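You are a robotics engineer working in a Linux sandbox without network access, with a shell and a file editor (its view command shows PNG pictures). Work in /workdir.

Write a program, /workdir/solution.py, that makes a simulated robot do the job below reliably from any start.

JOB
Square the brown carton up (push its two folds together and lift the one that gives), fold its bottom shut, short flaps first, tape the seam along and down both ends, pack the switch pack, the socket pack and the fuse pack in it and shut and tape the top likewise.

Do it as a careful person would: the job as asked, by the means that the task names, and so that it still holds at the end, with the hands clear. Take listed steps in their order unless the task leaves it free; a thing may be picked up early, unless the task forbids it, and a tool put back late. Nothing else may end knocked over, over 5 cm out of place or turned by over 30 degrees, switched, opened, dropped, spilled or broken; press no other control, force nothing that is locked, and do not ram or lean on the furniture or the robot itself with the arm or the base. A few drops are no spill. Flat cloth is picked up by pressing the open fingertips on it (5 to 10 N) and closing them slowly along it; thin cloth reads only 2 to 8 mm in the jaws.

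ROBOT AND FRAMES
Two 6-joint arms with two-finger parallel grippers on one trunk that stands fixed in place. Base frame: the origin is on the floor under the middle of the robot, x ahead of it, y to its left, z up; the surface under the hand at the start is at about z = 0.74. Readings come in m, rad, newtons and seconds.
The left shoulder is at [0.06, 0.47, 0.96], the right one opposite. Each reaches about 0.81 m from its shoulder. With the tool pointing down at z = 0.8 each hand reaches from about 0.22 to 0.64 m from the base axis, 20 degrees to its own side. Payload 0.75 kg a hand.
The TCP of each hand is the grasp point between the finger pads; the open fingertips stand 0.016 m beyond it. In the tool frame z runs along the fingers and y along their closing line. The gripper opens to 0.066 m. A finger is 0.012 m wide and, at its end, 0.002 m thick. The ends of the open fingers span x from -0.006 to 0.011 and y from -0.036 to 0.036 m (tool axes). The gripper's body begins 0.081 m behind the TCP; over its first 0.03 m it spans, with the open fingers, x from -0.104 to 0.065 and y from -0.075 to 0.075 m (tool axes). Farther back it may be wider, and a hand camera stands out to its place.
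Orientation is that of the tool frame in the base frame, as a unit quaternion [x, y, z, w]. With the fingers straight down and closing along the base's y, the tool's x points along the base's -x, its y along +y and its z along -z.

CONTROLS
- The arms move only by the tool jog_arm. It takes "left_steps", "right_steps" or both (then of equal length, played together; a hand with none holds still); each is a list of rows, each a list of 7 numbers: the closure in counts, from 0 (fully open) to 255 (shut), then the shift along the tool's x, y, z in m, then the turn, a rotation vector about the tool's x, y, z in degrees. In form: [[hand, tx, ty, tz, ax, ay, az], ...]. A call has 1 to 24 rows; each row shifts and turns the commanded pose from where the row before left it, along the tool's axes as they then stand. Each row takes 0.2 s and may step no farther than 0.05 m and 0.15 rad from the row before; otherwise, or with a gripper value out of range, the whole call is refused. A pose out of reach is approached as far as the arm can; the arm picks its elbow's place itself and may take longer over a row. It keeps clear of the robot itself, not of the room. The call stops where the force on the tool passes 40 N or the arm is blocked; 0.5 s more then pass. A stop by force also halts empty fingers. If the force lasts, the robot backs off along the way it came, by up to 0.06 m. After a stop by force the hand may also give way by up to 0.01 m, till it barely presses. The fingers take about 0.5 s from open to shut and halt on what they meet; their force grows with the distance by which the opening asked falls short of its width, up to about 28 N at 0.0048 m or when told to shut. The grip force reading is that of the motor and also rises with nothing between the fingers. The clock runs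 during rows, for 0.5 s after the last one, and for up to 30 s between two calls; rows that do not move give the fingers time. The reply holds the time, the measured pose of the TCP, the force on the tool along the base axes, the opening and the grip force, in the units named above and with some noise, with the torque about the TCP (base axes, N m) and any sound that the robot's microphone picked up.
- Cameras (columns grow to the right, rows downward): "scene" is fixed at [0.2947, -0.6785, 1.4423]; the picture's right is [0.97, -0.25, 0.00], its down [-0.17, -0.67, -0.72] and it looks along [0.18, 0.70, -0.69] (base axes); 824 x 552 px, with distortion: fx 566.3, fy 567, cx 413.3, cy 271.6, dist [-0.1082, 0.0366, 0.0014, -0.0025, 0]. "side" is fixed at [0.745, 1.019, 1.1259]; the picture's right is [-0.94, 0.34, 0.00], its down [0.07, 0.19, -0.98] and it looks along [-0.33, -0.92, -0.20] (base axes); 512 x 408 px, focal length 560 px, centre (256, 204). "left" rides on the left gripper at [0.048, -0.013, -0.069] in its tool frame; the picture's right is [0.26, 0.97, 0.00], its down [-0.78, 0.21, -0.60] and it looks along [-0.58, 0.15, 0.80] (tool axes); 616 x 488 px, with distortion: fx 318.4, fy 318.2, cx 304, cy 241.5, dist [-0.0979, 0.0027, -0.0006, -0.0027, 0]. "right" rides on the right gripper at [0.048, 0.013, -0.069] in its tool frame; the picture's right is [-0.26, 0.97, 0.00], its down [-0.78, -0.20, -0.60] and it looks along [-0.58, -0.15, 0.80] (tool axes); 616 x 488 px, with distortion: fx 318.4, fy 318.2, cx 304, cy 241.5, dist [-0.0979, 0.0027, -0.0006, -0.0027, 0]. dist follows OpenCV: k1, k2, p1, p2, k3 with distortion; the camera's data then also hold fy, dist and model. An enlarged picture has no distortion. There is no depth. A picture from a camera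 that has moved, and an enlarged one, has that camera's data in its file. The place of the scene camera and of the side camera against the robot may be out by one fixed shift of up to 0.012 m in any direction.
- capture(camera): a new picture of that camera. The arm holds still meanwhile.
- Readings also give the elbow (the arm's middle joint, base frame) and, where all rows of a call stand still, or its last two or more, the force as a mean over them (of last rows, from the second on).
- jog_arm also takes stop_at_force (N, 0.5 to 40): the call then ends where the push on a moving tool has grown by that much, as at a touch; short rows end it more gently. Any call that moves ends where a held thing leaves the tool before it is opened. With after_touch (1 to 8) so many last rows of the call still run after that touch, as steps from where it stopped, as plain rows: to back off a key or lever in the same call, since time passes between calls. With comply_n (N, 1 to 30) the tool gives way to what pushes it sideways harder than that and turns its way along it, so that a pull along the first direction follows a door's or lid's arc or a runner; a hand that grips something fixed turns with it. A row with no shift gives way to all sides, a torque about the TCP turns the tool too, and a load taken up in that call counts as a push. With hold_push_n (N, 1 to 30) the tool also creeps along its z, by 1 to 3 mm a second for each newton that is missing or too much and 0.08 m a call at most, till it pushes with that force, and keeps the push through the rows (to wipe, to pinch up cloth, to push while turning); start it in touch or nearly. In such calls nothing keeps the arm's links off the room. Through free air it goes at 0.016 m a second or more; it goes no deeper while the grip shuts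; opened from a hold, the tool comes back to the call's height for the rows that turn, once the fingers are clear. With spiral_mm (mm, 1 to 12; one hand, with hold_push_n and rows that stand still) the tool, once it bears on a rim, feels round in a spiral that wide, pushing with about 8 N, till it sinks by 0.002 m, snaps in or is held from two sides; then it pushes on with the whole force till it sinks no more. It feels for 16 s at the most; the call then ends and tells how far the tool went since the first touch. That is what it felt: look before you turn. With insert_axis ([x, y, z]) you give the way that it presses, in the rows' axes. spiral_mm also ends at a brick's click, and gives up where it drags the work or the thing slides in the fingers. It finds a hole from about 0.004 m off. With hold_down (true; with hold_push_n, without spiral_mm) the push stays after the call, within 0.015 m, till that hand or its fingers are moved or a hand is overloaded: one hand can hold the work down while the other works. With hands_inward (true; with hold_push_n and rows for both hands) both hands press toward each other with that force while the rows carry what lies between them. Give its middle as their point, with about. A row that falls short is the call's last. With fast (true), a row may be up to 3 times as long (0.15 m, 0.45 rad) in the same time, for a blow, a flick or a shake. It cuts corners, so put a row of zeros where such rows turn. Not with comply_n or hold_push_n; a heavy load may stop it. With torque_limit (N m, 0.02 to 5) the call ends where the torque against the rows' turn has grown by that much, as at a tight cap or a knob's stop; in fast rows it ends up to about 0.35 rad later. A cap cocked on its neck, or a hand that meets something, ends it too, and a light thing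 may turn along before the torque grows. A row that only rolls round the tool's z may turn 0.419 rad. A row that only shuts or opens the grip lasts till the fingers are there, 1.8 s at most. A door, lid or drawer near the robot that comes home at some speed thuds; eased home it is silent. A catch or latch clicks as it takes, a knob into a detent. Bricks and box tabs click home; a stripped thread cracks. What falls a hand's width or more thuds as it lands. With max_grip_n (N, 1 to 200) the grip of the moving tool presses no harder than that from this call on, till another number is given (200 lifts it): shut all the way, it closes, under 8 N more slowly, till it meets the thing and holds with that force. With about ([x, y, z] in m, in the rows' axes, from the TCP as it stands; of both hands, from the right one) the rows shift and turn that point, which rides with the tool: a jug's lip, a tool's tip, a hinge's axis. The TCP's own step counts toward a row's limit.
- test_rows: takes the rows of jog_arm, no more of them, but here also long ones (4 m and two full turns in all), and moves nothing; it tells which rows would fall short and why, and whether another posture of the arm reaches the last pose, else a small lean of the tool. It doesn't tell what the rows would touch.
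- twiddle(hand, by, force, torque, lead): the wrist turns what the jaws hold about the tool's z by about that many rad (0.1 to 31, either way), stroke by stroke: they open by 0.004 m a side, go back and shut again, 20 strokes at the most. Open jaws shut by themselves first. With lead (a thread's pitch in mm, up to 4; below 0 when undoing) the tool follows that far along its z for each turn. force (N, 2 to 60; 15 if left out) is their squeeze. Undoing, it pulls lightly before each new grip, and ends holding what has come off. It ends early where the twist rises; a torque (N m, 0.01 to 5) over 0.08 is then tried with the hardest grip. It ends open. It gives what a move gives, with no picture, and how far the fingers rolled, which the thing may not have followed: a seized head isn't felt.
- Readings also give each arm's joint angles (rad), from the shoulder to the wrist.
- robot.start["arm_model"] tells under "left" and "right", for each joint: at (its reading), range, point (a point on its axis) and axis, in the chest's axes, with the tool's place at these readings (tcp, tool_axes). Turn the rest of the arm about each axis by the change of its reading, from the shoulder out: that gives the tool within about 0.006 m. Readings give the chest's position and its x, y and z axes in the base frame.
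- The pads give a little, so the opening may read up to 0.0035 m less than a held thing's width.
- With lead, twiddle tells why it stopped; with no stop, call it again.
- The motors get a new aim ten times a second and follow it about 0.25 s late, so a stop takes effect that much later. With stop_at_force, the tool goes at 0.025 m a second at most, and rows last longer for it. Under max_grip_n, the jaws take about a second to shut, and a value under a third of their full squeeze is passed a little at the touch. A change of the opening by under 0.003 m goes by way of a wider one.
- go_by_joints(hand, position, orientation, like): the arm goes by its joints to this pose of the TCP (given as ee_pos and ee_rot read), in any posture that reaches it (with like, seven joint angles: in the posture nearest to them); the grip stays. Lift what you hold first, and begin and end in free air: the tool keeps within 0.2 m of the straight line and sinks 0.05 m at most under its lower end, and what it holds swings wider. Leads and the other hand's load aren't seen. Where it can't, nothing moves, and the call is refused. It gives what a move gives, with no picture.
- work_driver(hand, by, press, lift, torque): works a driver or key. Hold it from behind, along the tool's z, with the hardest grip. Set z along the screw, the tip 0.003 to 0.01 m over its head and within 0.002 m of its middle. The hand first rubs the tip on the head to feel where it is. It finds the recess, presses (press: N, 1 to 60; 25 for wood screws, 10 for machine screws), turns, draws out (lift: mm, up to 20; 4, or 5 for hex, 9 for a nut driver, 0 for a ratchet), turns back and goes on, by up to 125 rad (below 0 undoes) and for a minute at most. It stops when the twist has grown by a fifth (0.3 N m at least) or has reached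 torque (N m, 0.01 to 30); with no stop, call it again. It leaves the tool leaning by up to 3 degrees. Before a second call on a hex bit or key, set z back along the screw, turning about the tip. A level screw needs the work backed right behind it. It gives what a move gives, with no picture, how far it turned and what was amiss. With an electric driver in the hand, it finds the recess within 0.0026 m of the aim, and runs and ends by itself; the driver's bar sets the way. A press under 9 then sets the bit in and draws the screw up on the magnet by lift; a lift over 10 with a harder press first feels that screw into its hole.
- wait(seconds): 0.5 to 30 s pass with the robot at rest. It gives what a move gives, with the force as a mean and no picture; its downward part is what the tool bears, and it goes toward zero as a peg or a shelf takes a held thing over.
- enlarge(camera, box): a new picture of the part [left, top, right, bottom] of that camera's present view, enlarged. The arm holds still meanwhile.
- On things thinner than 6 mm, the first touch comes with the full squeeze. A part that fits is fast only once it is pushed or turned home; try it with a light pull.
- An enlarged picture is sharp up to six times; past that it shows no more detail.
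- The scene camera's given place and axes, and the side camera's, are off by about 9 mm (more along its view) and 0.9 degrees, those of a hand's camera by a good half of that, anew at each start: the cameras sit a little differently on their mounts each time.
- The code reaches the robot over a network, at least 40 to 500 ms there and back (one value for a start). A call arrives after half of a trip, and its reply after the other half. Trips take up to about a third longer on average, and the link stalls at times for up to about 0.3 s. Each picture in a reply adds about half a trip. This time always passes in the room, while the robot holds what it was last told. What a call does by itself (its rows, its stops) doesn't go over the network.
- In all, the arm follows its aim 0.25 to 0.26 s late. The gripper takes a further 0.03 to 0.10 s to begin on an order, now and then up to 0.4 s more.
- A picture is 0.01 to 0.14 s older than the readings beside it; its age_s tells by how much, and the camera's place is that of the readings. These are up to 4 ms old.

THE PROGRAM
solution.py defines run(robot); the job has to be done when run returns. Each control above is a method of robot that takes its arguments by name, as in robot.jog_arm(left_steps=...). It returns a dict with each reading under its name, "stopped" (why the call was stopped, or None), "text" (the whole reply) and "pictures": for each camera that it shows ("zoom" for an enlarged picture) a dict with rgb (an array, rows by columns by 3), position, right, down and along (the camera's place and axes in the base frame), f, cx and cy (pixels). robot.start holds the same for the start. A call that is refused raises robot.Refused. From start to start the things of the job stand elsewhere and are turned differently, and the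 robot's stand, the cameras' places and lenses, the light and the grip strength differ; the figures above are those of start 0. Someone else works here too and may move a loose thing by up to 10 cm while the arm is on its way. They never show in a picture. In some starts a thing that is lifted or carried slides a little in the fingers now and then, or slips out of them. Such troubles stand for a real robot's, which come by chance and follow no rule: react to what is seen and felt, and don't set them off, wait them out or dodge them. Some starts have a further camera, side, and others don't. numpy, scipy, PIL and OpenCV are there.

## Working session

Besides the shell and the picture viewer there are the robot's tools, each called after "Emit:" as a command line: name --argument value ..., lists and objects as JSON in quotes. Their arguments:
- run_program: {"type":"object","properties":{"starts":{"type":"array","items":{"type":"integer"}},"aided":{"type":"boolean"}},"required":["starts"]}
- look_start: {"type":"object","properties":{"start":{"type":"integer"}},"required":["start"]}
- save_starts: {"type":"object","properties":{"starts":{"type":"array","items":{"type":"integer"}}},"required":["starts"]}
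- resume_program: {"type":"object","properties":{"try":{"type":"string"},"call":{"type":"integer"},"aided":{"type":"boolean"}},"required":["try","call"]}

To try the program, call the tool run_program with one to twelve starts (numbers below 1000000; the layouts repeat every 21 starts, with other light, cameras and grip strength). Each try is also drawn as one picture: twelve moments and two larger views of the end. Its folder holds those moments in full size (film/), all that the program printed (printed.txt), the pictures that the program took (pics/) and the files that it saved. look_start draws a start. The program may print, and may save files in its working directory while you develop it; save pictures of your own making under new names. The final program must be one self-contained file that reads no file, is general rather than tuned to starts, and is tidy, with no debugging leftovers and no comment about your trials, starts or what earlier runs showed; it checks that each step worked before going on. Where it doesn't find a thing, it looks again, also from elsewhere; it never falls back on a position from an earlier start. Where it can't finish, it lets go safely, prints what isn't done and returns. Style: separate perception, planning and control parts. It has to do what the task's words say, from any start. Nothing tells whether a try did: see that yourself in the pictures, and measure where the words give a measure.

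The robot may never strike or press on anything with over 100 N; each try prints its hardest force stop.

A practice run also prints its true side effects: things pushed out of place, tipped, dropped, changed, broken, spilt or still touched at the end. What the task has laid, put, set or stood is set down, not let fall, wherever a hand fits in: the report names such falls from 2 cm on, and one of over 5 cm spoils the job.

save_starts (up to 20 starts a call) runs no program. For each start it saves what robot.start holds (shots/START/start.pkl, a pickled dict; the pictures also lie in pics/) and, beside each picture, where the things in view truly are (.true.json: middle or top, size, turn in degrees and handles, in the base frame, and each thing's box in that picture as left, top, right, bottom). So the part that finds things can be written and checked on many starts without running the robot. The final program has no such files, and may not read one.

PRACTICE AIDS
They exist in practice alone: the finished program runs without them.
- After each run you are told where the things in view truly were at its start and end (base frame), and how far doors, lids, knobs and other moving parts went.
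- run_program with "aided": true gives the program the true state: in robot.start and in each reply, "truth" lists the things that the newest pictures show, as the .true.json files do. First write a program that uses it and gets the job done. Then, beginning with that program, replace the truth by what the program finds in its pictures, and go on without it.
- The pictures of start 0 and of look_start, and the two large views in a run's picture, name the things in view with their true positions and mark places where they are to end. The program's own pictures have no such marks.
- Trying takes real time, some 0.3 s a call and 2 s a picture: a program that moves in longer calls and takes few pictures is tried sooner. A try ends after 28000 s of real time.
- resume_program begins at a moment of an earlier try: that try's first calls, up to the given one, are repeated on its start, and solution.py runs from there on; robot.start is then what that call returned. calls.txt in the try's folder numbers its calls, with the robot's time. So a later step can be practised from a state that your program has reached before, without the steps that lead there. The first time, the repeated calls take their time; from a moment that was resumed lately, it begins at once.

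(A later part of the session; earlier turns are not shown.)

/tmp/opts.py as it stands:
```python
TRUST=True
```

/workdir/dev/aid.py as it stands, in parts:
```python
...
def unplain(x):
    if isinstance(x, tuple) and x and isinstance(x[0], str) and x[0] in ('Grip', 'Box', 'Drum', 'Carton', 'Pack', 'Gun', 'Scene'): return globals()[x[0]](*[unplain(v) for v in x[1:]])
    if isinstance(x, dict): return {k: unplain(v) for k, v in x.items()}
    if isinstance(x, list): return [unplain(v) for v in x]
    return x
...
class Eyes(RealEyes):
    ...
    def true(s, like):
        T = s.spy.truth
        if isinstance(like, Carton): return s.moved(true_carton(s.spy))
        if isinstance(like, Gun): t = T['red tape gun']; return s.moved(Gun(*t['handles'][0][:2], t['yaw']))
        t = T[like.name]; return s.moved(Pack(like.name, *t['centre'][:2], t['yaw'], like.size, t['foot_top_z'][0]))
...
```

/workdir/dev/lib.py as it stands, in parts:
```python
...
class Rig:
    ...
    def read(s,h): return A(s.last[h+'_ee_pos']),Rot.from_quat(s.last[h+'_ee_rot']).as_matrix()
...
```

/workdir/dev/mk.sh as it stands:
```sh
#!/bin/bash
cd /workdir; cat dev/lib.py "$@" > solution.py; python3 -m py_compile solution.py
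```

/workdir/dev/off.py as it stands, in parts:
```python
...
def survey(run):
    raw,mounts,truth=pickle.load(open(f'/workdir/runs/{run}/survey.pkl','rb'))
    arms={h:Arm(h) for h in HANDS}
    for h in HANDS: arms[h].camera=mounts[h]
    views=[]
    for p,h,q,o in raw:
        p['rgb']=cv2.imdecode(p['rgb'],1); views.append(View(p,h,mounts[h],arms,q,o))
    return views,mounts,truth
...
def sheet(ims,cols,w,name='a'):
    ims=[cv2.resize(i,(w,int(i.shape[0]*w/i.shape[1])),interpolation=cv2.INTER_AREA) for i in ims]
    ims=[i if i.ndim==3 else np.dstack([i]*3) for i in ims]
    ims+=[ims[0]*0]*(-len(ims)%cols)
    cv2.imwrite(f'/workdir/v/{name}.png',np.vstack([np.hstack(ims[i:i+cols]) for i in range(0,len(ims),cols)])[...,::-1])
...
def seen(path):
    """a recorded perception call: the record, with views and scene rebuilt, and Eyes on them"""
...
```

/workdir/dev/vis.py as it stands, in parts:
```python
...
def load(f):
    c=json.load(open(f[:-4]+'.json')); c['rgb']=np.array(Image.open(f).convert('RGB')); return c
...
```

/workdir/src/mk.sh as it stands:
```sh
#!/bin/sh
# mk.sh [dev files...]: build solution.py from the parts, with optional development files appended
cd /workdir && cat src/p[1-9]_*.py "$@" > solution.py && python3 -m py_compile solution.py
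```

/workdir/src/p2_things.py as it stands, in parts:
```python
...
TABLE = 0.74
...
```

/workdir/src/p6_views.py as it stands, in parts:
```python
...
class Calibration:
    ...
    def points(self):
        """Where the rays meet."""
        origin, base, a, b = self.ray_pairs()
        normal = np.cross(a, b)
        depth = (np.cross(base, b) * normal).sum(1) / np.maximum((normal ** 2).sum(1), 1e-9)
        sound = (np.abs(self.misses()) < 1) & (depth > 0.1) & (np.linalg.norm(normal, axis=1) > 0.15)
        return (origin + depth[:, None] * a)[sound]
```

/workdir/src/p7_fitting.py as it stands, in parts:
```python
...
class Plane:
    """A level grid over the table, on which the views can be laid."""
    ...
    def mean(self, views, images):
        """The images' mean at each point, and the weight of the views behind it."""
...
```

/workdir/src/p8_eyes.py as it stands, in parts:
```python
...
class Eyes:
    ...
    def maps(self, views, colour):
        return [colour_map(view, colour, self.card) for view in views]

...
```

```bash
cd /workdir && cat dev/aid.py dev/go.sh; ls runs/074_start22 runs/074_start22/film
```

```text
# ---------------------------------------------------------------- development shim
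import pickle, sys, time, traceback, base64, zlib
np.set_printoptions(precision=3, suppress=True, linewidth=200)
RESUME = None
LAST = 99
EXPERIMENT = None
TRUST = False
JOINTS = []
USUAL = []
LOG = open('log.txt', 'w')
def log(*a, show=False):
    print(*a, file=LOG, flush=True)
    if show: print(*a)
def f3(v, k=1000): return '(' + ' '.join('%.0f' % (k * x) for x in v) + ')'
class Spy:
    def __init__(s, robot):
        s.robot, s.start, s.Refused, s.n, s.truth, s.job = robot, robot.start, robot.Refused, 0, {}, None
        s.keep(robot.start)
    def keep(s, r):
        t = r.get('truth')
        if t:
            for x in (t['things'] if isinstance(t, dict) else t): s.truth[x['name']] = {**x, 'n': s.n}
    def __getattr__(s, name):
        def call(**k):
            try: r = getattr(s.robot, name)(**k)
            except s.Refused as e:
                log('   refused', name, str(e)[:150]); raise
            s.n += 1; s.keep(r)
            names = [f.name + ':%d' % f.lineno if i == 0 else f.name for i, f in enumerate([f for f in traceback.extract_stack()[::-1] if hasattr(Job, f.name) or hasattr(Eyes, f.name)][:2])]
            o = '%d t%.0f %s %s' % (s.n, r.get('time', 0), name[:4], '<'.join(names))
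            if 'left_ee_pos' in r and name != 'capture':
                c = s.job.control; keep = c.reading; c.reading = r
                for h in HANDS:
                    if h + '_steps' in k or k.get('hand') == h or name == 'wait':
                        JOINTS.append((h, c.measured(h), c.command[h], r[h + '_contact_force'], r[h + '_ft_torque'], s.n))
                        o += ' %s%d%s F%s w%.0f' % (h[0].upper(), len(k.get(h + '_steps', [])), f3(c.pose(h)[0]), f3(r[h + '_contact_force'], 1), 1000 * r[h + '_grip_width'])
                c.reading = keep
                if 'right wall' in ' '.join(s.truth): o += ' | ' + brief(s)
            o += ''.join(' ' + l.strip() for l in r.get('text', '').splitlines() if 'heard:' in l)
            log(o)
            if name == 'jog_arm' and not r.get('stopped') and not r['text'].startswith(USUAL[0] if USUAL else '\0'):
                log('   TEXT', r['text'][:400].replace('\n', ' / '))
                if not USUAL: USUAL.append(r['text'][:4])
            if r.get('stopped'): log('%d %s STOP %s' % (s.n, names, r['stopped'][:110]), show=True)
            return r
        return call
def true_pose(spy):
    T = lambda k: spy.truth['brown carton ' + k]
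    fresh = lambda names: max(names, key=lambda k: T(k).get('n', 0))
    wall = fresh(['right wall', 'left wall', 'back wall']); h = unit(-np.array(T(wall)['axis']))
    a = 180 - T(wall)['now'] if wall == 'back wall' else T(wall)['now']
    flap = fresh(['front bottom flap', 'front top flap', 'back bottom flap', 'back top flap'])
    u = np.array(T(flap)['axis']) * (-1 if flap in ('front bottom flap', 'back top flap') else 1); u = unit(u - h * (u @ h)); w = np.cross(u, h)
    k = Carton(0, 0, 0, corner=a); m = k.wall({'right wall': 1, 'left wall': 0, 'back wall': 3}[wall])[0]
    return np.array(T(wall)['centre']) - m[0] * u - m[1] * w, u, h, a
def true_carton(spy):
    c, u, h, a = true_pose(spy); F = lambda m, sides: tuple(spy.truth[f'brown carton {k} {m} flap']['now'] for k in sides.split())
    yaw = math.degrees(math.atan2(u[1], u[0]))
    if h[2] > .7: return Carton(c[0], c[1], yaw, False, 180 - a, F('top', 'left right back front'), F('bottom', 'left right back front'))
    return Carton(c[0], c[1], yaw, h[2] > -.7, a, F('bottom', 'left right front back'), F('top', 'left right front back'))
def brief(spy):
    try:
        c, u, h, a = true_pose(spy); k = true_carton(spy)
        return '%s y%.0f h%.0f u%.0f c%.0f %s' % (f3(c), k.yaw, math.degrees(math.asin(np.clip(h[2], -1, 1))), math.degrees(math.asin(u[2])), k.corner, f3(k.upper, 1))
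    except KeyError: return '?'
def plain(x):
    if isinstance(x, Grip): return ('Grip', x.point, x.axes)
    if isinstance(x, Box): return (type(x).__name__, x.name, x.centre, x.axes, x.half)
    if isinstance(x, (Carton, Pack, Gun, Scene)): return (type(x).__name__, *[plain(v) for v in x.__dict__.values()])
    if isinstance(x, dict): return {k: plain(v) for k, v in x.items()}
    if isinstance(x, list): return [plain(v) for v in x]
    return x
def unplain(x):
    if isinstance(x, tuple) and x and isinstance(x[0], str) and x[0] in ('Grip', 'Box', 'Drum', 'Carton', 'Pack', 'Gun', 'Scene'): return globals()[x[0]](*[unplain(v) for v in x[1:]])
    if isinstance(x, dict): return {k: unplain(v) for k, v in x.items()}
    if isinstance(x, list): return [unplain(v) for v in x]
    return x
def arm_state(arms): return {h: (a.offsets, a.seat, a.camera, a.held) for h, a in arms.items()}
RealEyes = Eyes
class Eyes(RealEyes):
    shift = np.zeros(3); taken = []; count = 0
    @property
    def spy(s): return s.control.robot
    def moved(s, t):
        p = turn(Z, s.shift[2]) @ vec(t.x - .45, t.y + .1, 0) + vec(.45 + s.shift[0], s.shift[1] - .1, 0)
        return replace(t, x=p[0], y=p[1], yaw=t.yaw + s.shift[2])
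    def true(s, like):
        T = s.spy.truth
        if isinstance(like, Carton): return s.moved(true_carton(s.spy))
        if isinstance(like, Gun): t = T['red tape gun']; return s.moved(Gun(*t['handles'][0][:2], t['yaw']))
        t = T[like.name]; return s.moved(Pack(like.name, *t['centre'][:2], t['yaw'], like.size, t['foot_top_z'][0]))
    def take(s, hand):
        v = super().take(hand); s.taken.append(v); return v
    def fit(s, *a):
        r = super().fit(*a); s.quality.append(round(float(r[1]), 2)); return r
    def record(s, kind, args, f, views=()):
        s.taken, s.quality, before, t = list(views), [], plain(s.scene), time.process_time()
        try: got = f()
        except Failure as e: got = None; err = e
        s.count += 1
        pickle.dump(dict(kind=kind, args=plain(list(args)), scene=before, arms=arm_state(s.control.arms), card=s.card, mounts=s.mounts, truth=s.spy.truth, shift=s.shift, got=plain(got),
            poses={h: s.control.pose(h) for h in HANDS},
            views=[(cv2.imencode('.png', v.rgb)[1], v.hand, v.f, v.middle, v.postures, v.openings) for v in s.taken]), open('see%03d_%s.pkl' % (s.spy.n, kind), 'wb'))
        s.note = '%d see %s n%d q%s %.0fs' % (s.spy.n, kind, len(s.taken), s.quality, time.process_time() - t)
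        return got
    def judge(s, got, like):
        if not s.spy.truth:
            log(s.note, got and (f3((got.x, got.y)) + ' %.1f' % got.yaw + (' c%.0f %s' % (got.corner, f3(got.upper, 1)) if isinstance(got, Carton) else '')), show=not got)
            if got is None: raise Failure('not seen')
            return got
        t = s.true(like)
        if got is None:
            log(s.note, 'FAILED', show=True)
            if TRUST: raise Failure('not seen')
            return t
        d = [got.x - t.x, got.y - t.y]; dy = wrap(got.yaw - t.yaw, 180 if isinstance(t, Pack) else 360); o = f3(d) + ' %.1f' % dy
        bad = np.hypot(*d) > .006 or abs(dy) > 3
        if isinstance(t, Carton):
            e = np.array(got.upper) - t.upper; o += ' c%.0f %s' % (got.corner - t.corner, f3(e, 1)); bad |= abs(got.corner - t.corner) > 5 or np.abs(e).max() > 12
        log(s.note, 'err', o, 'BAD' if bad else '', show=bad)
        return t if bad and not TRUST else got
    def survey(s):
        s.record('survey', (), super().survey)
        S = s.scene
        if s.spy.truth:
            s.spy.capture(camera='scene')
            things = [S.carton, S.gun, *S.packs.values()]
            def err(sh):
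                s.shift = sh; return np.array([[k.x - s.true(k).x, k.y - s.true(k).y] for k in things]).ravel()
            s.shift = least_squares(err, np.zeros(3), x_scale=[.01, .01, 1]).x
            log(s.note, 'shift', s.shift, 'err', f3(err(s.shift)), f3([wrap(k.yaw - s.true(k).yaw, 180) for k in things], 1), show=True)
    def find_carton(s, expected, likely=(), hands=HANDS, views=()):
        got = s.record('carton', (expected, list(likely)), lambda: RealEyes.find_carton(s, expected, likely, hands, views), views)
        s.scene.carton = s.judge(got, expected); return s.scene.carton
    def find_lying(s, expected, *a):
        return s.judge(s.record('lying', (expected, *a), lambda: RealEyes.find_lying(s, expected, *a)), expected)
    def find_held(s, hand, grip, boxes, colour, views):
        got = s.record('held', (hand, grip, boxes, colour), lambda: RealEyes.find_held(s, hand, grip, boxes, colour, views), views)
        o = 'none' if got is None else f3(grip.axes.T @ (got.point - grip.point)) + f3(np.degrees(to_rotvec(grip.axes.T @ got.axes)), 1)
        if s.spy.truth and colour != 'gun':
            for g in (grip, got or grip):
                c = g.carried(*s.control.pose(hand))[0]; t = s.true(Pack(colour, 0, 0, 0, (0, 0, 0))); o += ' err' + f3([c[0] - t.x, c[1] - t.y, c[2] - s.spy.truth[colour]['centre'][2]])
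        log(s.note, o, show=got is None); return got
RealRoller = Roller
class Roller(RealRoller):
    def truly(s):
        spy = s.control.robot
        if not spy.truth: return ''
        t = spy.truth['red tape gun']; h = np.array(t['handles'][0]); d = unit(np.array(t['centre']) - h); A = s.grip.carried(*s.control.pose('right'))[1]
        A = turn(Z, -spy.job.eyes.shift[2]) @ A; A = from_rotvec(np.cross(unit(A @ vec(.0933, .0173, 0)), d)) @ A; k = true_carton(spy); B = k.axes.T @ A
        return 'true%s%s p%.0f axle%s' % ('' if t['n'] == spy.n else '?', f3((h + A @ ROLLER - k.at(0, 0, SHUT)) @ k.axes), np.degrees(np.arctan2(-B[2, 0], B[0, 0])), f3(B[::2, 2], 57))
    def roll(s, way, *a, **k):
        n = []
        if way is TAPING['beside']: RIPS.clear(); s.lat = []
        for w in way:
            n += super().roll([w], *a, **k); t = s.truly(); log('     roller', w, f3(s.place()), t, 'give', f3(s.give), 'aside %.0f' % (1000 * s.aside))
            if t.startswith('true(') and a: s.lat.append(int(t.split()[1]))
        RIPS.append(''.join(x[0] for x in n))
        if way is TAPING['cut']: log('  strip', '|'.join(RIPS), f3(s.give), 'lateral', min(s.lat, default=0), max(s.lat, default=0), show=True)
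        return n
    def lift_off(s): log('  SNAG', sys.exc_info()[1], '|'.join(RIPS), f3(s.place()), f3(s.give), s.truly(), show=True); super().lift_off()
RIPS = []
def run(robot):
    global given_mount
    spy = Spy(robot); first = 0; t0 = time.time()
    if RESUME:
        st = pickle.loads(zlib.decompress(base64.b64decode(RESUME))); given_mount = lambda r, h: st['mounts'][h]
        spy.n = st['n'] + 1; spy.start = robot.wait(seconds=0.5); spy.keep(spy.start)
    job = spy.job = Job(spy)
    if RESUME:
        first = st['k']; spy.truth = {**st['truth'], **spy.truth} if spy.truth else {}
        for h in HANDS: a = job.arms[h]; a.offsets, a.seat, a.camera, _ = st['arms'][h]; job.control.take_over(h)
        job.scene.__dict__.update(unplain(st['scene']).__dict__); job.work = unplain(st['work']); job.control.opening.update(st['opening'])
        job.eyes.card, job.eyes.shift, job.eyes.mounts = st['card'], st['shift'], st['mounts']; job.control.command.update(st['command'])
    try:
        for k, (name, step) in list(enumerate(job.steps()))[first:LAST + 1]:
            pickle.dump(dict(k=k, n=spy.n, truth=spy.truth, arms=arm_state(job.arms), scene=plain(job.scene), work=plain(job.work), opening=job.control.opening, command=job.control.command,
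                             card=job.eyes.card, shift=job.eyes.shift, mounts=job.eyes.mounts), open('state%d.pkl' % k, 'wb'))
            log('== %d %s @%d %.0fs %s' % (k, name, spy.n, time.time() - t0, brief(spy) if spy.truth else ''), show=True)
            (EXPERIMENT(job, spy) if EXPERIMENT else step())
    except Exception as e:
        log('TROUBLE', repr(e), [(f.name, f.lineno) for f in traceback.extract_tb(e.__traceback__)][1:], show=True)
    log('end @%d %s' % (spy.n, brief(spy) if spy.truth else ''), show=True)
    pickle.dump(JOINTS, open('joints.pkl', 'wb'))
    if not EXPERIMENT: job.withdraw()
#!/bin/sh
# go.sh [run K] [NAME=value ...]: build with the shim, optionally resuming at step K of a run
cd /workdir; python3 - "$@" <<'P'
import sys,base64,zlib,pickle,glob
a=[x for x in sys.argv[1:] if '=' not in x]; o=''
if a:
    d=glob.glob(f'runs/{a[0]}*')[0]; b=open(f'{d}/state{a[1]}.pkl','rb').read(); o+='RESUME=%r\n'%base64.b64encode(zlib.compress(b)); print('resume',d,'call',pickle.loads(b)['n'])
o+=''.join(x+'\n' for x in sys.argv[1:] if '=' in x)
open('/tmp/opts.py','w').write(o)
P
src/mk.sh dev/aid.py $X /tmp/opts.py
runs/074_start22:
calls.txt
film
film.png
joints.pkl
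log.txt
pics
printed.txt
see040_survey.pkl
see054_lying.pkl
see063_lying.pkl
see078_lying.pkl
solution.py
state0.pkl
state1.pkl

runs/074_start22/film:
00_0s.png
01_15s.png
02_35s.png
03_47s.png
04_59s.png
05_72s.png
06_99s.png
07_111s.png
08_131s.png
09_147s.png
10_177s.png
11_194s.png
```

View /workdir/runs/074_start22/film/06_99s.png

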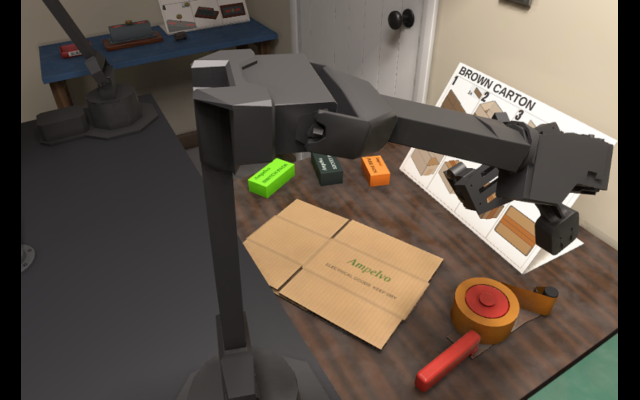

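```bash
cd /workdir && cat dev/off.py; cat src/p2_things.py; ls runs/*/see*survey.pkl | wc -l
```

```text
import glob,pickle,sys,time
exec(compile(''.join(open(f).read() for f in sorted(glob.glob('/workdir/src/p[1-9]_*.py'))),'prog','exec'))
np.set_printoptions(precision=3,suppress=True,linewidth=200)
def survey(run):
    raw,mounts,truth=pickle.load(open(f'/workdir/runs/{run}/survey.pkl','rb'))
    arms={h:Arm(h) for h in HANDS}
    for h in HANDS: arms[h].camera=mounts[h]
    views=[]
    for p,h,q,o in raw:
        p['rgb']=cv2.imdecode(p['rgb'],1); views.append(View(p,h,mounts[h],arms,q,o))
    return views,mounts,truth
def calibrated(run):
    import os
    views,mounts,truth=survey(run); f=f'/workdir/runs/{run}/cal2.pkl'; arms=views[0].arms
    if os.path.exists(f):
        pts,miss,c=pickle.load(open(f,'rb'))
        for h in HANDS: arms[h].offsets,arms[h].camera=c[h]
        for v in views: v.place()
    else:
        pts,miss=calibrate(views,mounts); pickle.dump((pts,miss,{h:(arms[h].offsets,arms[h].camera) for h in HANDS}),open(f,'wb'))
    return views,pts,miss,truth
def sheet(ims,cols,w,name='a'):
    ims=[cv2.resize(i,(w,int(i.shape[0]*w/i.shape[1])),interpolation=cv2.INTER_AREA) for i in ims]
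    ims=[i if i.ndim==3 else np.dstack([i]*3) for i in ims]
    ims+=[ims[0]*0]*(-len(ims)%cols)
    cv2.imwrite(f'/workdir/v/{name}.png',np.vstack([np.hstack(ims[i:i+cols]) for i in range(0,len(ims),cols)])[...,::-1])
import os
def shim():
    src=open('/workdir/dev/aid.py').read(); a=src.index('def true_pose'); b=src.index('RealEyes = Eyes'); exec(src[a:b],globals())
shim()
def f3(v,k=1000): return '('+' '.join('%.0f'%(k*x) for x in v)+')'
def seen(path):
    """a recorded perception call: the record, with views and scene rebuilt, and Eyes on them"""
    d=pickle.load(open(path,'rb')); arms={h:Arm(h) for h in HANDS}
    for h in HANDS: a=arms[h]; a.offsets,a.seat,a.camera,a.held=d['arms'][h]
    views=[]
    for png,hand,f,mid,q,o in d['views']:
        v=View.__new__(View); v.arms,v.hand,v.f,v.middle,v.postures,v.openings,v.rgb=arms,hand,f,mid,q,o,cv2.imdecode(png,1); v.place(); views.append(v)
    d['views']=views; d['scene']=unplain(d['scene']); d['args']=unplain(d['args']); d['got']=unplain(d['got'])
    e=Eyes.__new__(Eyes); e.scene,e.card,e.mounts=d['scene'],d['card'],d['mounts']
    e.control=type('C',(),dict(arms=arms,pose=staticmethod(lambda h:d['poses'][h])))(); d['eyes']=e
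    return d
def draw(view,boxes,col=(0,255,255),im=None):
    im=view.rgb.copy() if im is None else im
    for b in boxes:
        pts,dirs=b.edges(.004); P=b.centre+(pts*b.half)@b.axes.T
        vis=~np.any([o.hides(P,view.position) for o in boxes],axis=0)
        for x,y in view.project(P[vis]):
            if 0<=x<im.shape[1]-.5 and 0<=y<im.shape[0]-.5: im[int(round(y)),int(round(x))]=col
    return im


# ======================================================================================
# Models of the things
# ======================================================================================

TABLE = 0.74
BOARD = 0.0035
HALF_LENGTH, HALF_WIDTH = 0.1118, 0.0768         # to the middle of the walls' board
SHORT_HINGE, LONG_HINGE = 0.0475, 0.051          # from the middle of the walls
FLAP = 0.075
SHUT = LONG_HINGE + BOARD / 2
OPEN_FLAPS, SHUT_FLAPS = (0.0,) * 4, (90.0,) * 4


@dataclass(frozen=True)
class Carton:
    """The carton is a tube with four flaps at either mouth.

    u runs along its long walls, `axis` through the tube and w across. The `upper` mouth is the
    one that `axis` points to: on top when the carton stands, its bottom when it lies. Flaps are
    listed as -u, +u (the short ones), -w, +w; 0 is straight, 90 shut, below 0 splayed.
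    `corner` is the angle between the walls: about 2 when flat, 90 when square.
    """
    x: float
    y: float
    yaw: float
    lying: bool = True
    corner: float = 2.0
    upper: tuple = OPEN_FLAPS
    lower: tuple = OPEN_FLAPS

    @property
    def axes(self):
        u = heading(self.yaw)
        axis = np.cross(u, Z) if self.lying else Z
        return np.column_stack([u, np.cross(axis, u), axis])

    @property
    def rise(self):
        """Half the distance between the long walls."""
        return (HALF_WIDTH - BOARD / 2) * sin(self.corner) + BOARD / 2

    @property
    def centre(self):
        if self.lying:
            return vec(self.x, self.y, TABLE + self.rise + BOARD / 2)
        return vec(self.x, self.y, TABLE + max(SHUT, LONG_HINGE + FLAP * cos(self.lower[2])))

    def at(self, along, across, height):
        return self.centre + self.axes @ vec(along, across, height)

    def ground(self):
        """A tall box over the ground that it takes."""
        along, across = HALF_LENGTH + HALF_WIDTH * abs(cos(self.corner)), HALF_WIDTH + BOARD / 2
        half = vec(along, LONG_HINGE + FLAP if self.lying else across, 1)
        return Box("ground", vec(self.x, self.y, TABLE), turn(Z, self.yaw), half)

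    def wall(self, side):
        """Middle, inward normal, hinge height and half length of a wall, in the carton's axes."""
        sign = 1 if side % 2 else -1
        c, s = cos(self.corner), sin(self.corner)
        if side < 2:
            return sign * vec(0.11 + s * BOARD / 2, -c * BOARD / 2, 0), -sign * vec(s, -c, 0), SHORT_HINGE, 0.075
        return sign * vec(0.075 * c, self.rise, 0), -sign * Y, LONG_HINGE, 0.11

    def hinge(self, side):
        """Middle of an upper flap's hinge, and its wall's inward normal."""
        middle, inward, height, _ = self.wall(side)
        return self.centre + self.axes @ (middle + height * Z), self.axes @ inward

    def boxes(self):
        out = []
        for side in range(4):
            middle, inward, height, length = self.wall(side)
            edge = np.cross(Z, inward)
            out.append(Box(f"carton wall {side}", middle, np.column_stack([inward, edge, Z]),
                           vec(BOARD / 2, length, height)))
            for mouth, sign, angles in (("upper", 1, self.upper), ("lower", -1, self.lower)):
                tilt = angles[side]
                along = sign * cos(tilt) * Z + sin(tilt) * inward
                out.append(Box(f"carton {mouth} flap {side}", middle + sign * height * Z + along * FLAP / 2,
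                               np.column_stack([np.cross(edge, along), edge, along]),
                               vec(BOARD / 2, length - 0.001, FLAP / 2)))
        centre, axes = self.centre, self.axes
        return [box.placed(centre, axes) for box in out]


PACK_SIZES = {"switch pack": (0.115, 0.056, 0.034), "socket pack": (0.115, 0.056, 0.038),
              "fuse pack": (0.085, 0.05, 0.034)}


@dataclass(frozen=True)
class Pack:
    name: str
    x: float
    y: float
    yaw: float
    size: tuple
    foot: float = TABLE

    @property
    def centre(self):
        return vec(self.x, self.y, self.foot + self.size[2] / 2)

    @property
    def axes(self):
        return turn(Z, self.yaw)

    def boxes(self):
        return [Box(self.name, self.centre, self.axes, vec(*self.size) / 2)]

    def spheres(self):
        length, width, height = np.array(self.size) / 2
        return np.array([[along, across, 0, height + 0.003] for across in (height - width, width - height)
                         for along in np.linspace(height - length, length - height, 4)])


# The tape gun's frame: origin in the middle of the handle, x toward the nose, z up when it lies.
GUN_HEIGHT = 0.029
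ROLL, ROLL_RADIUS = vec(0.1283, 0.0267, 0), 0.054
ROLLER, ROLLER_RADIUS = vec(0.2335, -0.0335, 0), 0.0125
TAPE_WIDTH, HANDLE_WIDTH = 0.048, 0.022
GUN_MASS, GUN_BALANCE = 0.55, vec(0.12, 0, 0)
GUN_PARTS = [block("gun handle", (-0.06, -0.011, -0.016), (0.068, 0.011, 0.016)),
             Drum("gun roll", ROLL, np.eye(3), vec(ROLL_RADIUS, ROLL_RADIUS, TAPE_WIDTH / 2)),
             Drum("gun hub", ROLL, np.eye(3), vec(0.038, 0.038, TAPE_WIDTH / 2 + 0.0005)),
             Box("gun tape", vec(0.1985, -0.012, 0), turn(Z, -55), vec(0.041, 0.0005, TAPE_WIDTH / 2)),
             Drum("gun roller", ROLLER, np.eye(3), vec(ROLLER_RADIUS, ROLLER_RADIUS, 0.026))]
GUN_SPHERES = np.array([[-0.045, 0, 0, 0.02], [0, 0, 0, 0.02], [*ROLLER, 0.029], [0.2, -0.01, 0, 0.029]]
                       + [[*(ROLL + 0.03 * heading(a)), 0.029] for a in range(0, 360, 60)])


@dataclass(frozen=True)
class Gun:
    x: float
    y: float
    yaw: float

    @property
    def centre(self):
        return vec(self.x, self.y, TABLE + GUN_HEIGHT)

    @property
    def axes(self):
        return turn(Z, self.yaw)

    def boxes(self):
        return [box.placed(self.centre, self.axes) for box in GUN_PARTS]


@dataclass
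class Grip:
    """The pose of the fingertips in the frame of a thing."""
    point: np.ndarray
    axes: np.ndarray

    def on(self, centre, axes):
        """The fingertips' pose when the thing has this one."""
        return centre + axes @ self.point, axes @ self.axes

    def carried(self, point, tool):
        """The thing's pose when the fingertips have this one."""
        axes = tool @ self.axes.T
        return point - axes @ self.point, axes

    def in_tool(self, points):
        return (points - self.point) @ self.axes + TIP

    def spheres(self, spheres):
        return np.column_stack([self.in_tool(spheres[:, :3]), spheres[:, 3]])


@dataclass
class Scene:
    """What is known to stand on the table."""
    carton: Carton = None
    gun: Gun = None
    packs: dict = field(default_factory=dict)
    fixtures: list = field(default_factory=list)
    table: np.ndarray = None                     # outline of the table top

    def boxes(self, without=()):
        things = [thing for thing in (self.carton, self.gun, *self.packs.values()) if thing is not None]
        boxes = [box for thing in things for box in thing.boxes()] + self.fixtures + [PLATFORM]
        return [box for box in boxes if not box.name.startswith(tuple(without))]

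    def on_table(self, points):
        """How far points lie within the table's outline."""
        sides = unit(np.roll(self.table, -1, 0) - self.table)
        inward = sides[:, ::-1] * vec(-1, 1)
        inward *= np.sign(((self.table.mean(0) - self.table) * inward).sum(1))[:, None]
        return (points[..., :2] @ inward.T - (self.table * inward).sum(1)).min(-1)
16
```

```bash
cd /workdir && ls runs/*/see*survey.pkl; cat > dev/tb.py <<'E'
exec(open('/workdir/dev/off.py').read())
ims=[]
for f in sys.argv[1:]:
    d=seen(glob.glob(f'runs/{f}/see*survey.pkl')[0]); st=pickle.load(open(f'runs/{f}/state1.pkl','rb')); S=unplain(st['scene']); e=d['eyes']; e.scene=S
    views=d['views']; P=Plane(TABLE,0.003)
    rgb=np.dstack([P.mean(views,[v.rgb[...,k].astype(np.float32) for v in views])[0] for k in range(3)]).astype(np.uint8)
    wood=(P.mean(views,e.maps(views,'table'))[0]*255).astype(np.uint8)
    poly=((S.table-P.points[0,0,:2])/0.003).astype(np.int32)
    wood=np.dstack([wood]*3)
    for im in (rgb,wood): cv2.polylines(im,[poly],True,(0,255,255)); ims.append(np.ascontiguousarray(np.transpose(im,(1,0,2))[::-1,::-1]))
    print(f,S.table.min(0),S.table.max(0))
sheet(ims,4,366)
E
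OMP_NUM_THREADS=1 python3 dev/tb.py 074_start22 074_start21 074_start23 074_start24 074_start25 074_start32 073_start18 073_start9
```

```text
runs/060_start19/see040_survey.pkl
runs/060_start4/see040_survey.pkl
runs/063_start11/see040_survey.pkl
runs/063_start16/see041_survey.pkl
runs/063_start19/see040_survey.pkl
runs/063_start3/see040_survey.pkl
runs/073_start11/see040_survey.pkl
runs/073_start18/see040_survey.pkl
runs/073_start3/see040_survey.pkl
runs/073_start9/see040_survey.pkl
runs/074_start21/see040_survey.pkl
runs/074_start22/see040_survey.pkl
runs/074_start23/see040_survey.pkl
runs/074_start24/see040_survey.pkl
runs/074_start25/see040_survey.pkl
runs/074_start32/see040_survey.pkl
074_start22 [ 0.176 -0.592] [0.856 0.416]
074_start21 [ 0.18  -0.544] [0.856 0.236]
074_start23 [ 0.34 -0.54] [0.856 0.28 ]Traceback (most recent call last):
  File "/workdir/dev/tb.py", line 4, in <module>
    d=seen(glob.glob(f'runs/{f}/see*survey.pkl')[0]); st=pickle.load(open(f'runs/{f}/state1.pkl','rb')); S=unplain(st['scene']); e=d['eyes']; e.scene=S
                                                                     ~~~~^^^^^^^^^^^^^^^^^^^^^^^^^^^^^
FileNotFoundError: [Errno 2] No such file or directory: 'runs/074_start24/state1.pkl'
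```

View /workdir/v/a.png

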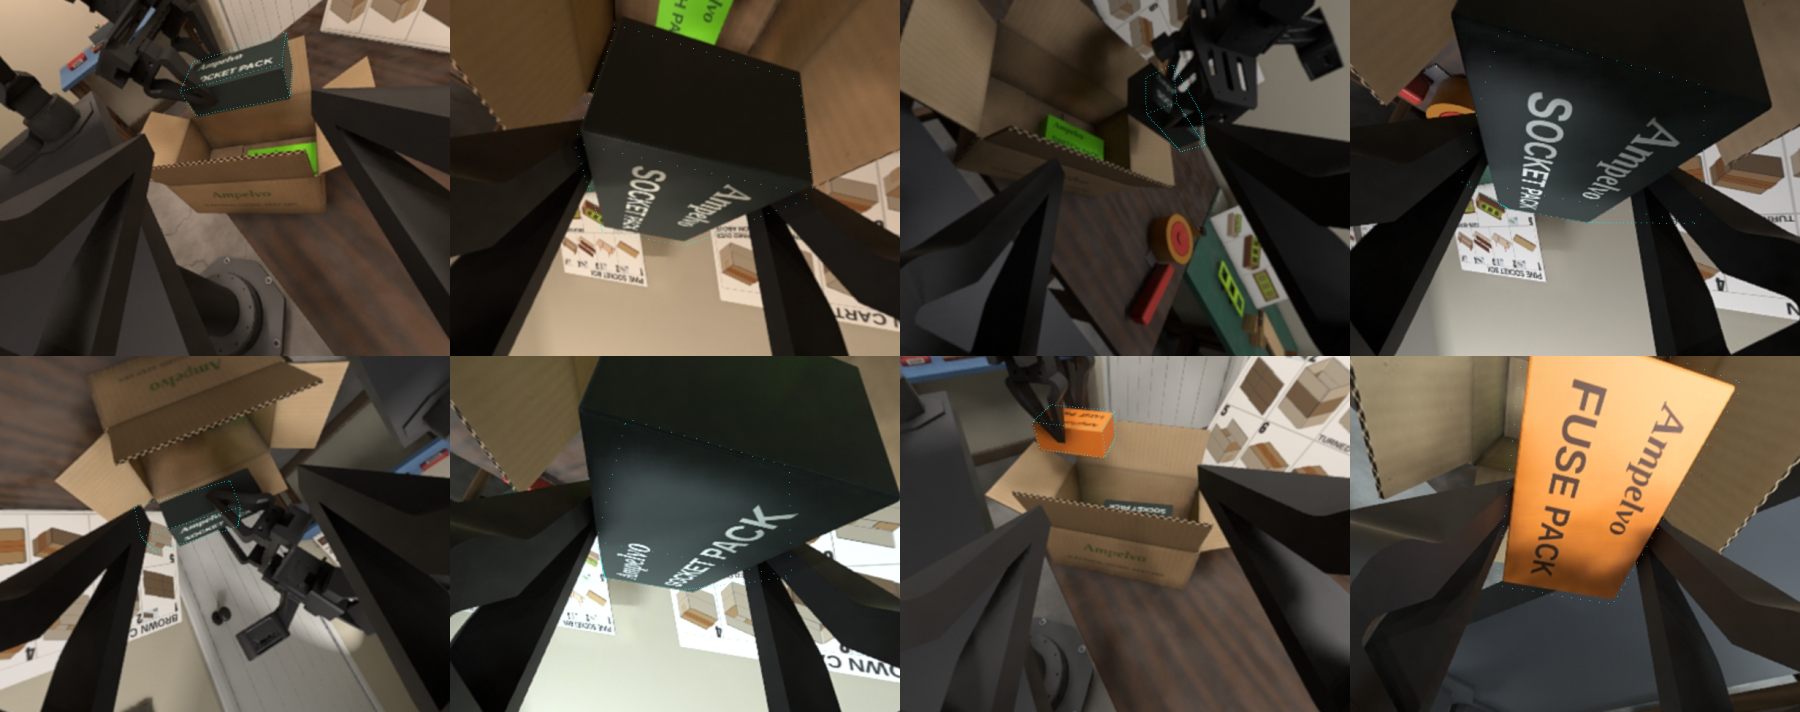

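```bash
cd /workdir && OMP_NUM_THREADS=1 python3 dev/tb.py 074_start22 074_start21 074_start23 073_start3 074_start25 074_start32 073_start18 073_start9; ls runs/*/survey.pkl | wc -l; ls shots | head -30; cat shots/1/*scene*.true.json 2>/dev/null | head -c 600; ls shots/1 shots/1/pics
```

```text
074_start22 [ 0.176 -0.592] [0.856 0.416]
074_start21 [ 0.18  -0.544] [0.856 0.236]
074_start23 [ 0.34 -0.54] [0.856 0.28 ]
073_start3 [ 0.228 -0.496] [0.856 0.284]
074_start25 [ 0.168 -0.488] [0.856 0.3  ]
074_start32 [ 0.24  -0.492] [0.856 0.324]
073_start18 [ 0.28  -0.492] [0.856 0.288]
073_start9 [ 0.228 -0.584] [0.856 0.192]
5
0
1
10
11
12
13
14
15
16
17
18
19
2
3
4
5
6
7
8
9
shots/1:
pics
start.pkl

shots/1/pics:
000_left.json
000_left.png
000_left.true.json
000_right.json
000_right.png
000_right.true.json
000_scene.json
000_scene.png
000_scene.true.json
000_side.json
000_side.png
000_side.true.json
```

View /workdir/v/a.png

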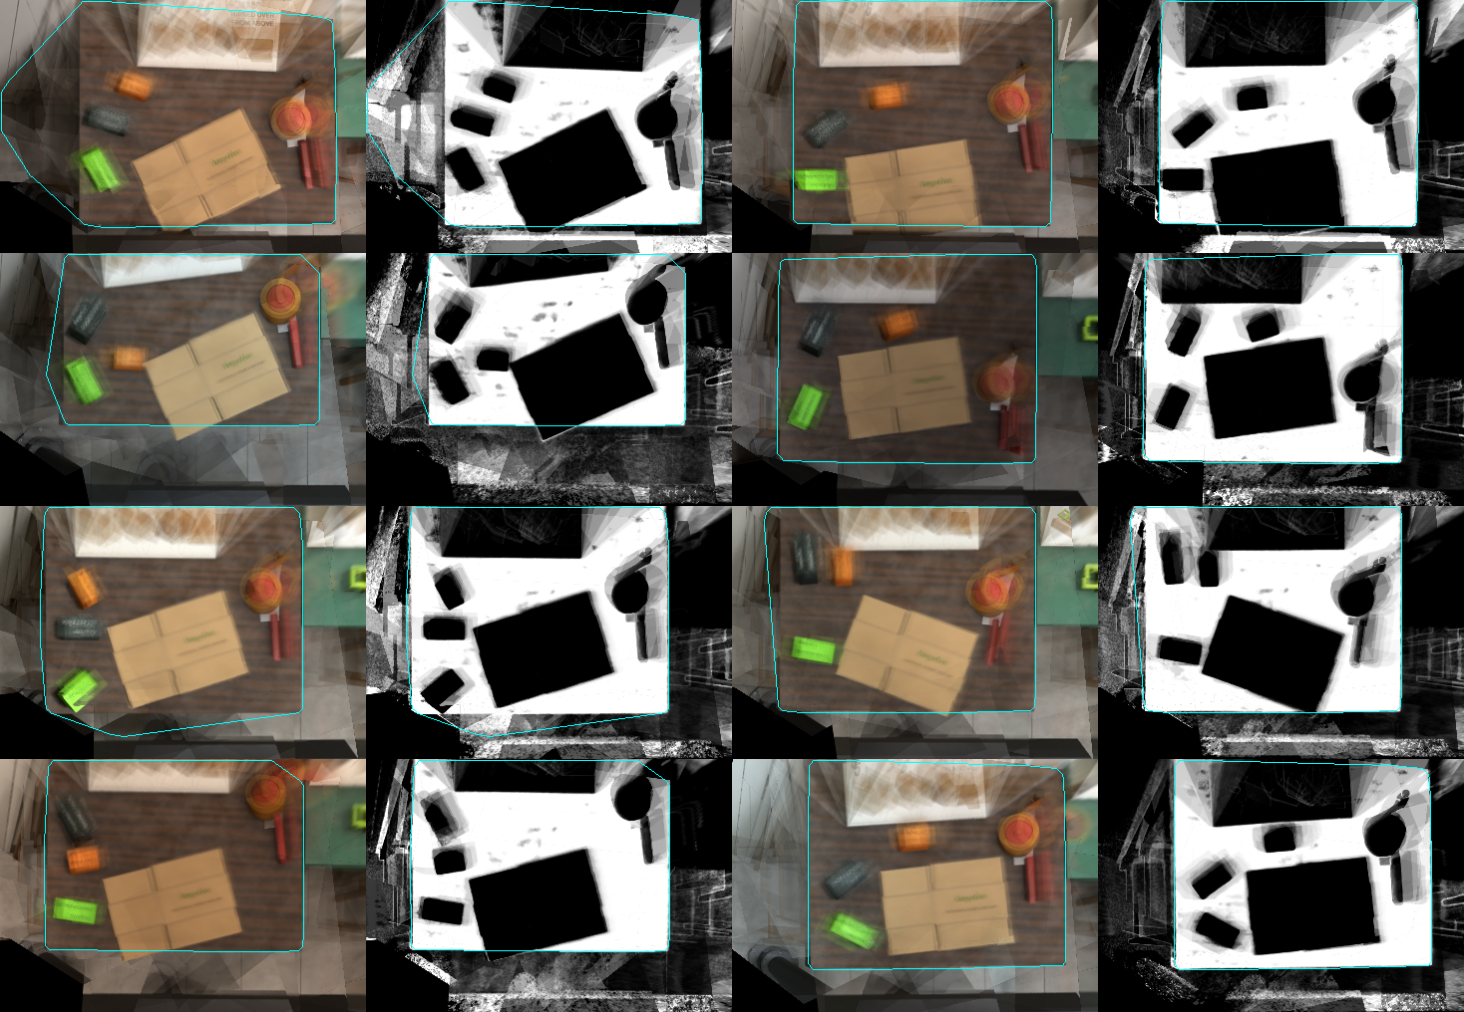

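```bash
cd /workdir && python3 - <<'E'
import json,pickle,glob,numpy as np
for n in range(20):
    T={}
    for f in glob.glob(f'shots/{n}/pics/*.true.json'):
        t=json.load(open(f))
        for x in (t['things'] if isinstance(t,dict) else t): T[x['name']]=x
    if n==0: print(list(T))
    g=lambda k:np.round(np.array(T[k]['centre'][:2])*1000).astype(int) if k in T else None
    print(n,[ (k[:12],g(k), round(T[k].get('yaw',0))) for k in T if 'flap' not in k and 'wall' not in k and ('carton' in k or 'table' in k or 'gun' in k or 'bench' in k)])
for r in ('074_start21','074_start22','074_start23','074_start25','074_start32'):
    T=pickle.load(open(f'runs/{r}/state1.pkl','rb'))['truth']
    print(r,[ (k[:12],g(k), round(T[k].get('yaw',0))) for k in T if 'flap' not in k and 'wall' not in k and ('carton' in k or 'table' in k or 'gun' in k or 'bench' in k)])
E
cat dev/mock.py
```

```text
['brown carton', 'switch pack', 'brown carton inside', 'socket pack', 'fuse pack', 'brown carton left top flap', 'brown carton back wall', 'brown carton left wall', 'brown carton back bottom flap', 'brown carton front bottom flap', 'brown carton left bottom flap', 'brown carton back top flap', 'brown carton front top flap', 'brown carton right wall', 'brown carton right bottom flap', 'brown carton right top flap']
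# dry run of the planning on a layout, with a perfect robot and perfect eyes
exec(open('/workdir/dev/off.py').read())
import json,traceback
class FakeRobot:
    class Refused(Exception): pass
    start={}
def layout(n):
    T={}
    for f in glob.glob(f'/workdir/shots/{n}/pics/*.true.json'):
        for x in json.load(open(f))['things']: T[x['name']]=x
    c=T['brown carton']; cc=np.array(c['centre'])+.075*heading(c['yaw'])
    packs={k:Pack(k,*T[k]['centre'][:2],T[k]['yaw'],s) for k,s in PACK_SIZES.items()}
    rng=np.random.default_rng(n); C=Carton(cc[0],cc[1],c['yaw'])
    if 'red tape gun' in T and 'handles' in T['red tape gun']: g=T['red tape gun']; G=Gun(*g['handles'][0][:2],g['yaw'])
    else:
        while True:
            G=Gun(rng.uniform(.33,.5),rng.uniform(-.52,-.33),rng.uniform(-12,20))
            if gap(laid(outline(C.ground().half),vec(C.x,C.y,C.yaw)),G.boxes())>.02: break
    left=max(p.boxes()[0].corners()[:,1].max() for p in packs.values()); left=max(left+.04,.235)
    far=max(p.boxes()[0].corners()[:,0].max() for p in packs.values())+.03
    return C,G,packs,np.array([[.228,left],[.228,left-.775],[.85,left-.775],[.85,left]]),far
LOG=[]
class MControl(Control):
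    def __init__(s,robot):
        s.robot=robot; s.arms={h:Arm(h) for h in HANDS}; s.sounds=[]; s.opening={h:OPEN for h in HANDS}; s.adrift=set(); s.calls=0; s.nrows=0; s.w={}
        s.aim={'left':vec(.881,.166,1.454,0,1.545,.878),'right':vec(1.052,.244,1.229,0,1.688,1.045)}; s.worst=1
    def measured(s,h): return s.aim[h]
    def take_over(s,h): pass
    def settle(s,h): pass
    def wait(s,t): s.nrows+=5*t
    def width(s,h): return .022 if h=='right' else .053
    def play(s,paths,hold=0,**o):
        n=max(len(p) for p in paths.values())+hold; s.calls+=-(-n//24); s.nrows+=n+3
        for h,p in paths.items():
            p=np.array(p)
            if len(p)>2 and (np.abs(np.diff(p,axis=0)).max(1)==0).sum()>0 and len(paths)==1: print('   !! held still',h,[f.name for f in traceback.extract_stack()[-5:-1]])
            s.aim[h]=p[-1]
        s.sounds+=['rip'] if len(s.arms['right'].held) else []
_roll=Roller.roll; Roller.roll=lambda s,w,face=None,step=.004:_roll(s,w,None,step)
class MEyes(Eyes):
    def __init__(s,control,mover,scene):
        s.control,s.mover,s.planner,s.scene=control,mover,mover.planner,scene; s.pics=0
        s.mounts=pickle.load(open('/workdir/runs/057_start19/survey.pkl','rb'))[1]
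        for h in HANDS: control.arms[h].camera=s.mounts[h]
    def survey(s):
        S=s.scene; S.carton,S.gun,S.packs,S.table,far=layout(N); S.fixtures=[block('leaflet',(max(far,.68),-.3,TABLE),(1,.1,1.05))]
        for h in HANDS: s.control.aim[h]=np.array(SURVEY[h][-1])
        s.mover.park('left')
    def take(s,h):
        s.pics+=1; a=s.control.arms[h]; v=type('V',(),{})(); v.position=a.pose(s.control.aim[h],at=a.camera[0])[0]; return v
    def short_flap(s,c,*a): return c
    def find_held(s,*a): return None
    def spot(s,*a): return (1,0,0,0)
    def fit(s,make,starts,*a): return starts[0],1
if __name__=='__main__':
    Control,Eyes=MControl,MEyes
    def spy(cls,name,show):
        f=getattr(cls,name)
        def g(s,*a,**k):
            r=f(s,*a,**k); t=show(s,r,*a)
            if t: print('   ',t)
            return r
        setattr(cls,name,g)
    V='-v' in sys.argv
    spy(Job,'slide',lambda s,r,h,p:'slide %s %s -> %s op %.3f'%(h,p.stages[1][0][0],p.stages[2][0][0],p.label))
    spy(Planner,'pair',lambda s,r,*a:(V or min(p.room for p in r.values())<0 or min(joint_margin(p.path).min() for p in r.values())<.06) and ' '.join('%s room %.3f margin %.2f cost %.2f'%(h[0],p.room,joint_margin(p.path).min(),p.cost) for h,p in r.items())+' '+sys._getframe(3).f_code.co_name)
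    spy(Mover,'try_reach',lambda s,r,h,*a:not r and 'no way '+h+' '+sys._getframe(2).f_code.co_name+' '+sys._getframe(3).f_code.co_name)
    spy(Job,'begin_alone',lambda s,r,h,p,*a:(V or p.room<0 or joint_margin(p.path).min()<.04) and '%s room %.3f margin %.2f %s'%(h[0],p.room,joint_margin(p.path).min(),sys._getframe(2).f_code.co_name))
    for N in [int(a) for a in sys.argv[1:] if a.isdigit()]:
        job=Job(FakeRobot); t0=time.time(); print('== layout',N)
        try:
            for name,f in job.steps():
                t=time.time(); f()
                if V: print(name,'%.0fs'%(time.time()-t),job.control.calls,job.eyes.pics)
            job.withdraw(); print('ok %.0fs calls %d pics %d robot %.0fs'%(time.time()-t0,job.control.calls,job.eyes.pics,job.control.nrows/5))
        except Failure as e: print('FAILED',name,e,[f.name for f in traceback.extract_tb(e.__traceback__)])Traceback (most recent call last):
  File "<stdin>", line 9, in <module>
  File "<stdin>", line 8, in <lambda>
KeyError: 'centre'
```

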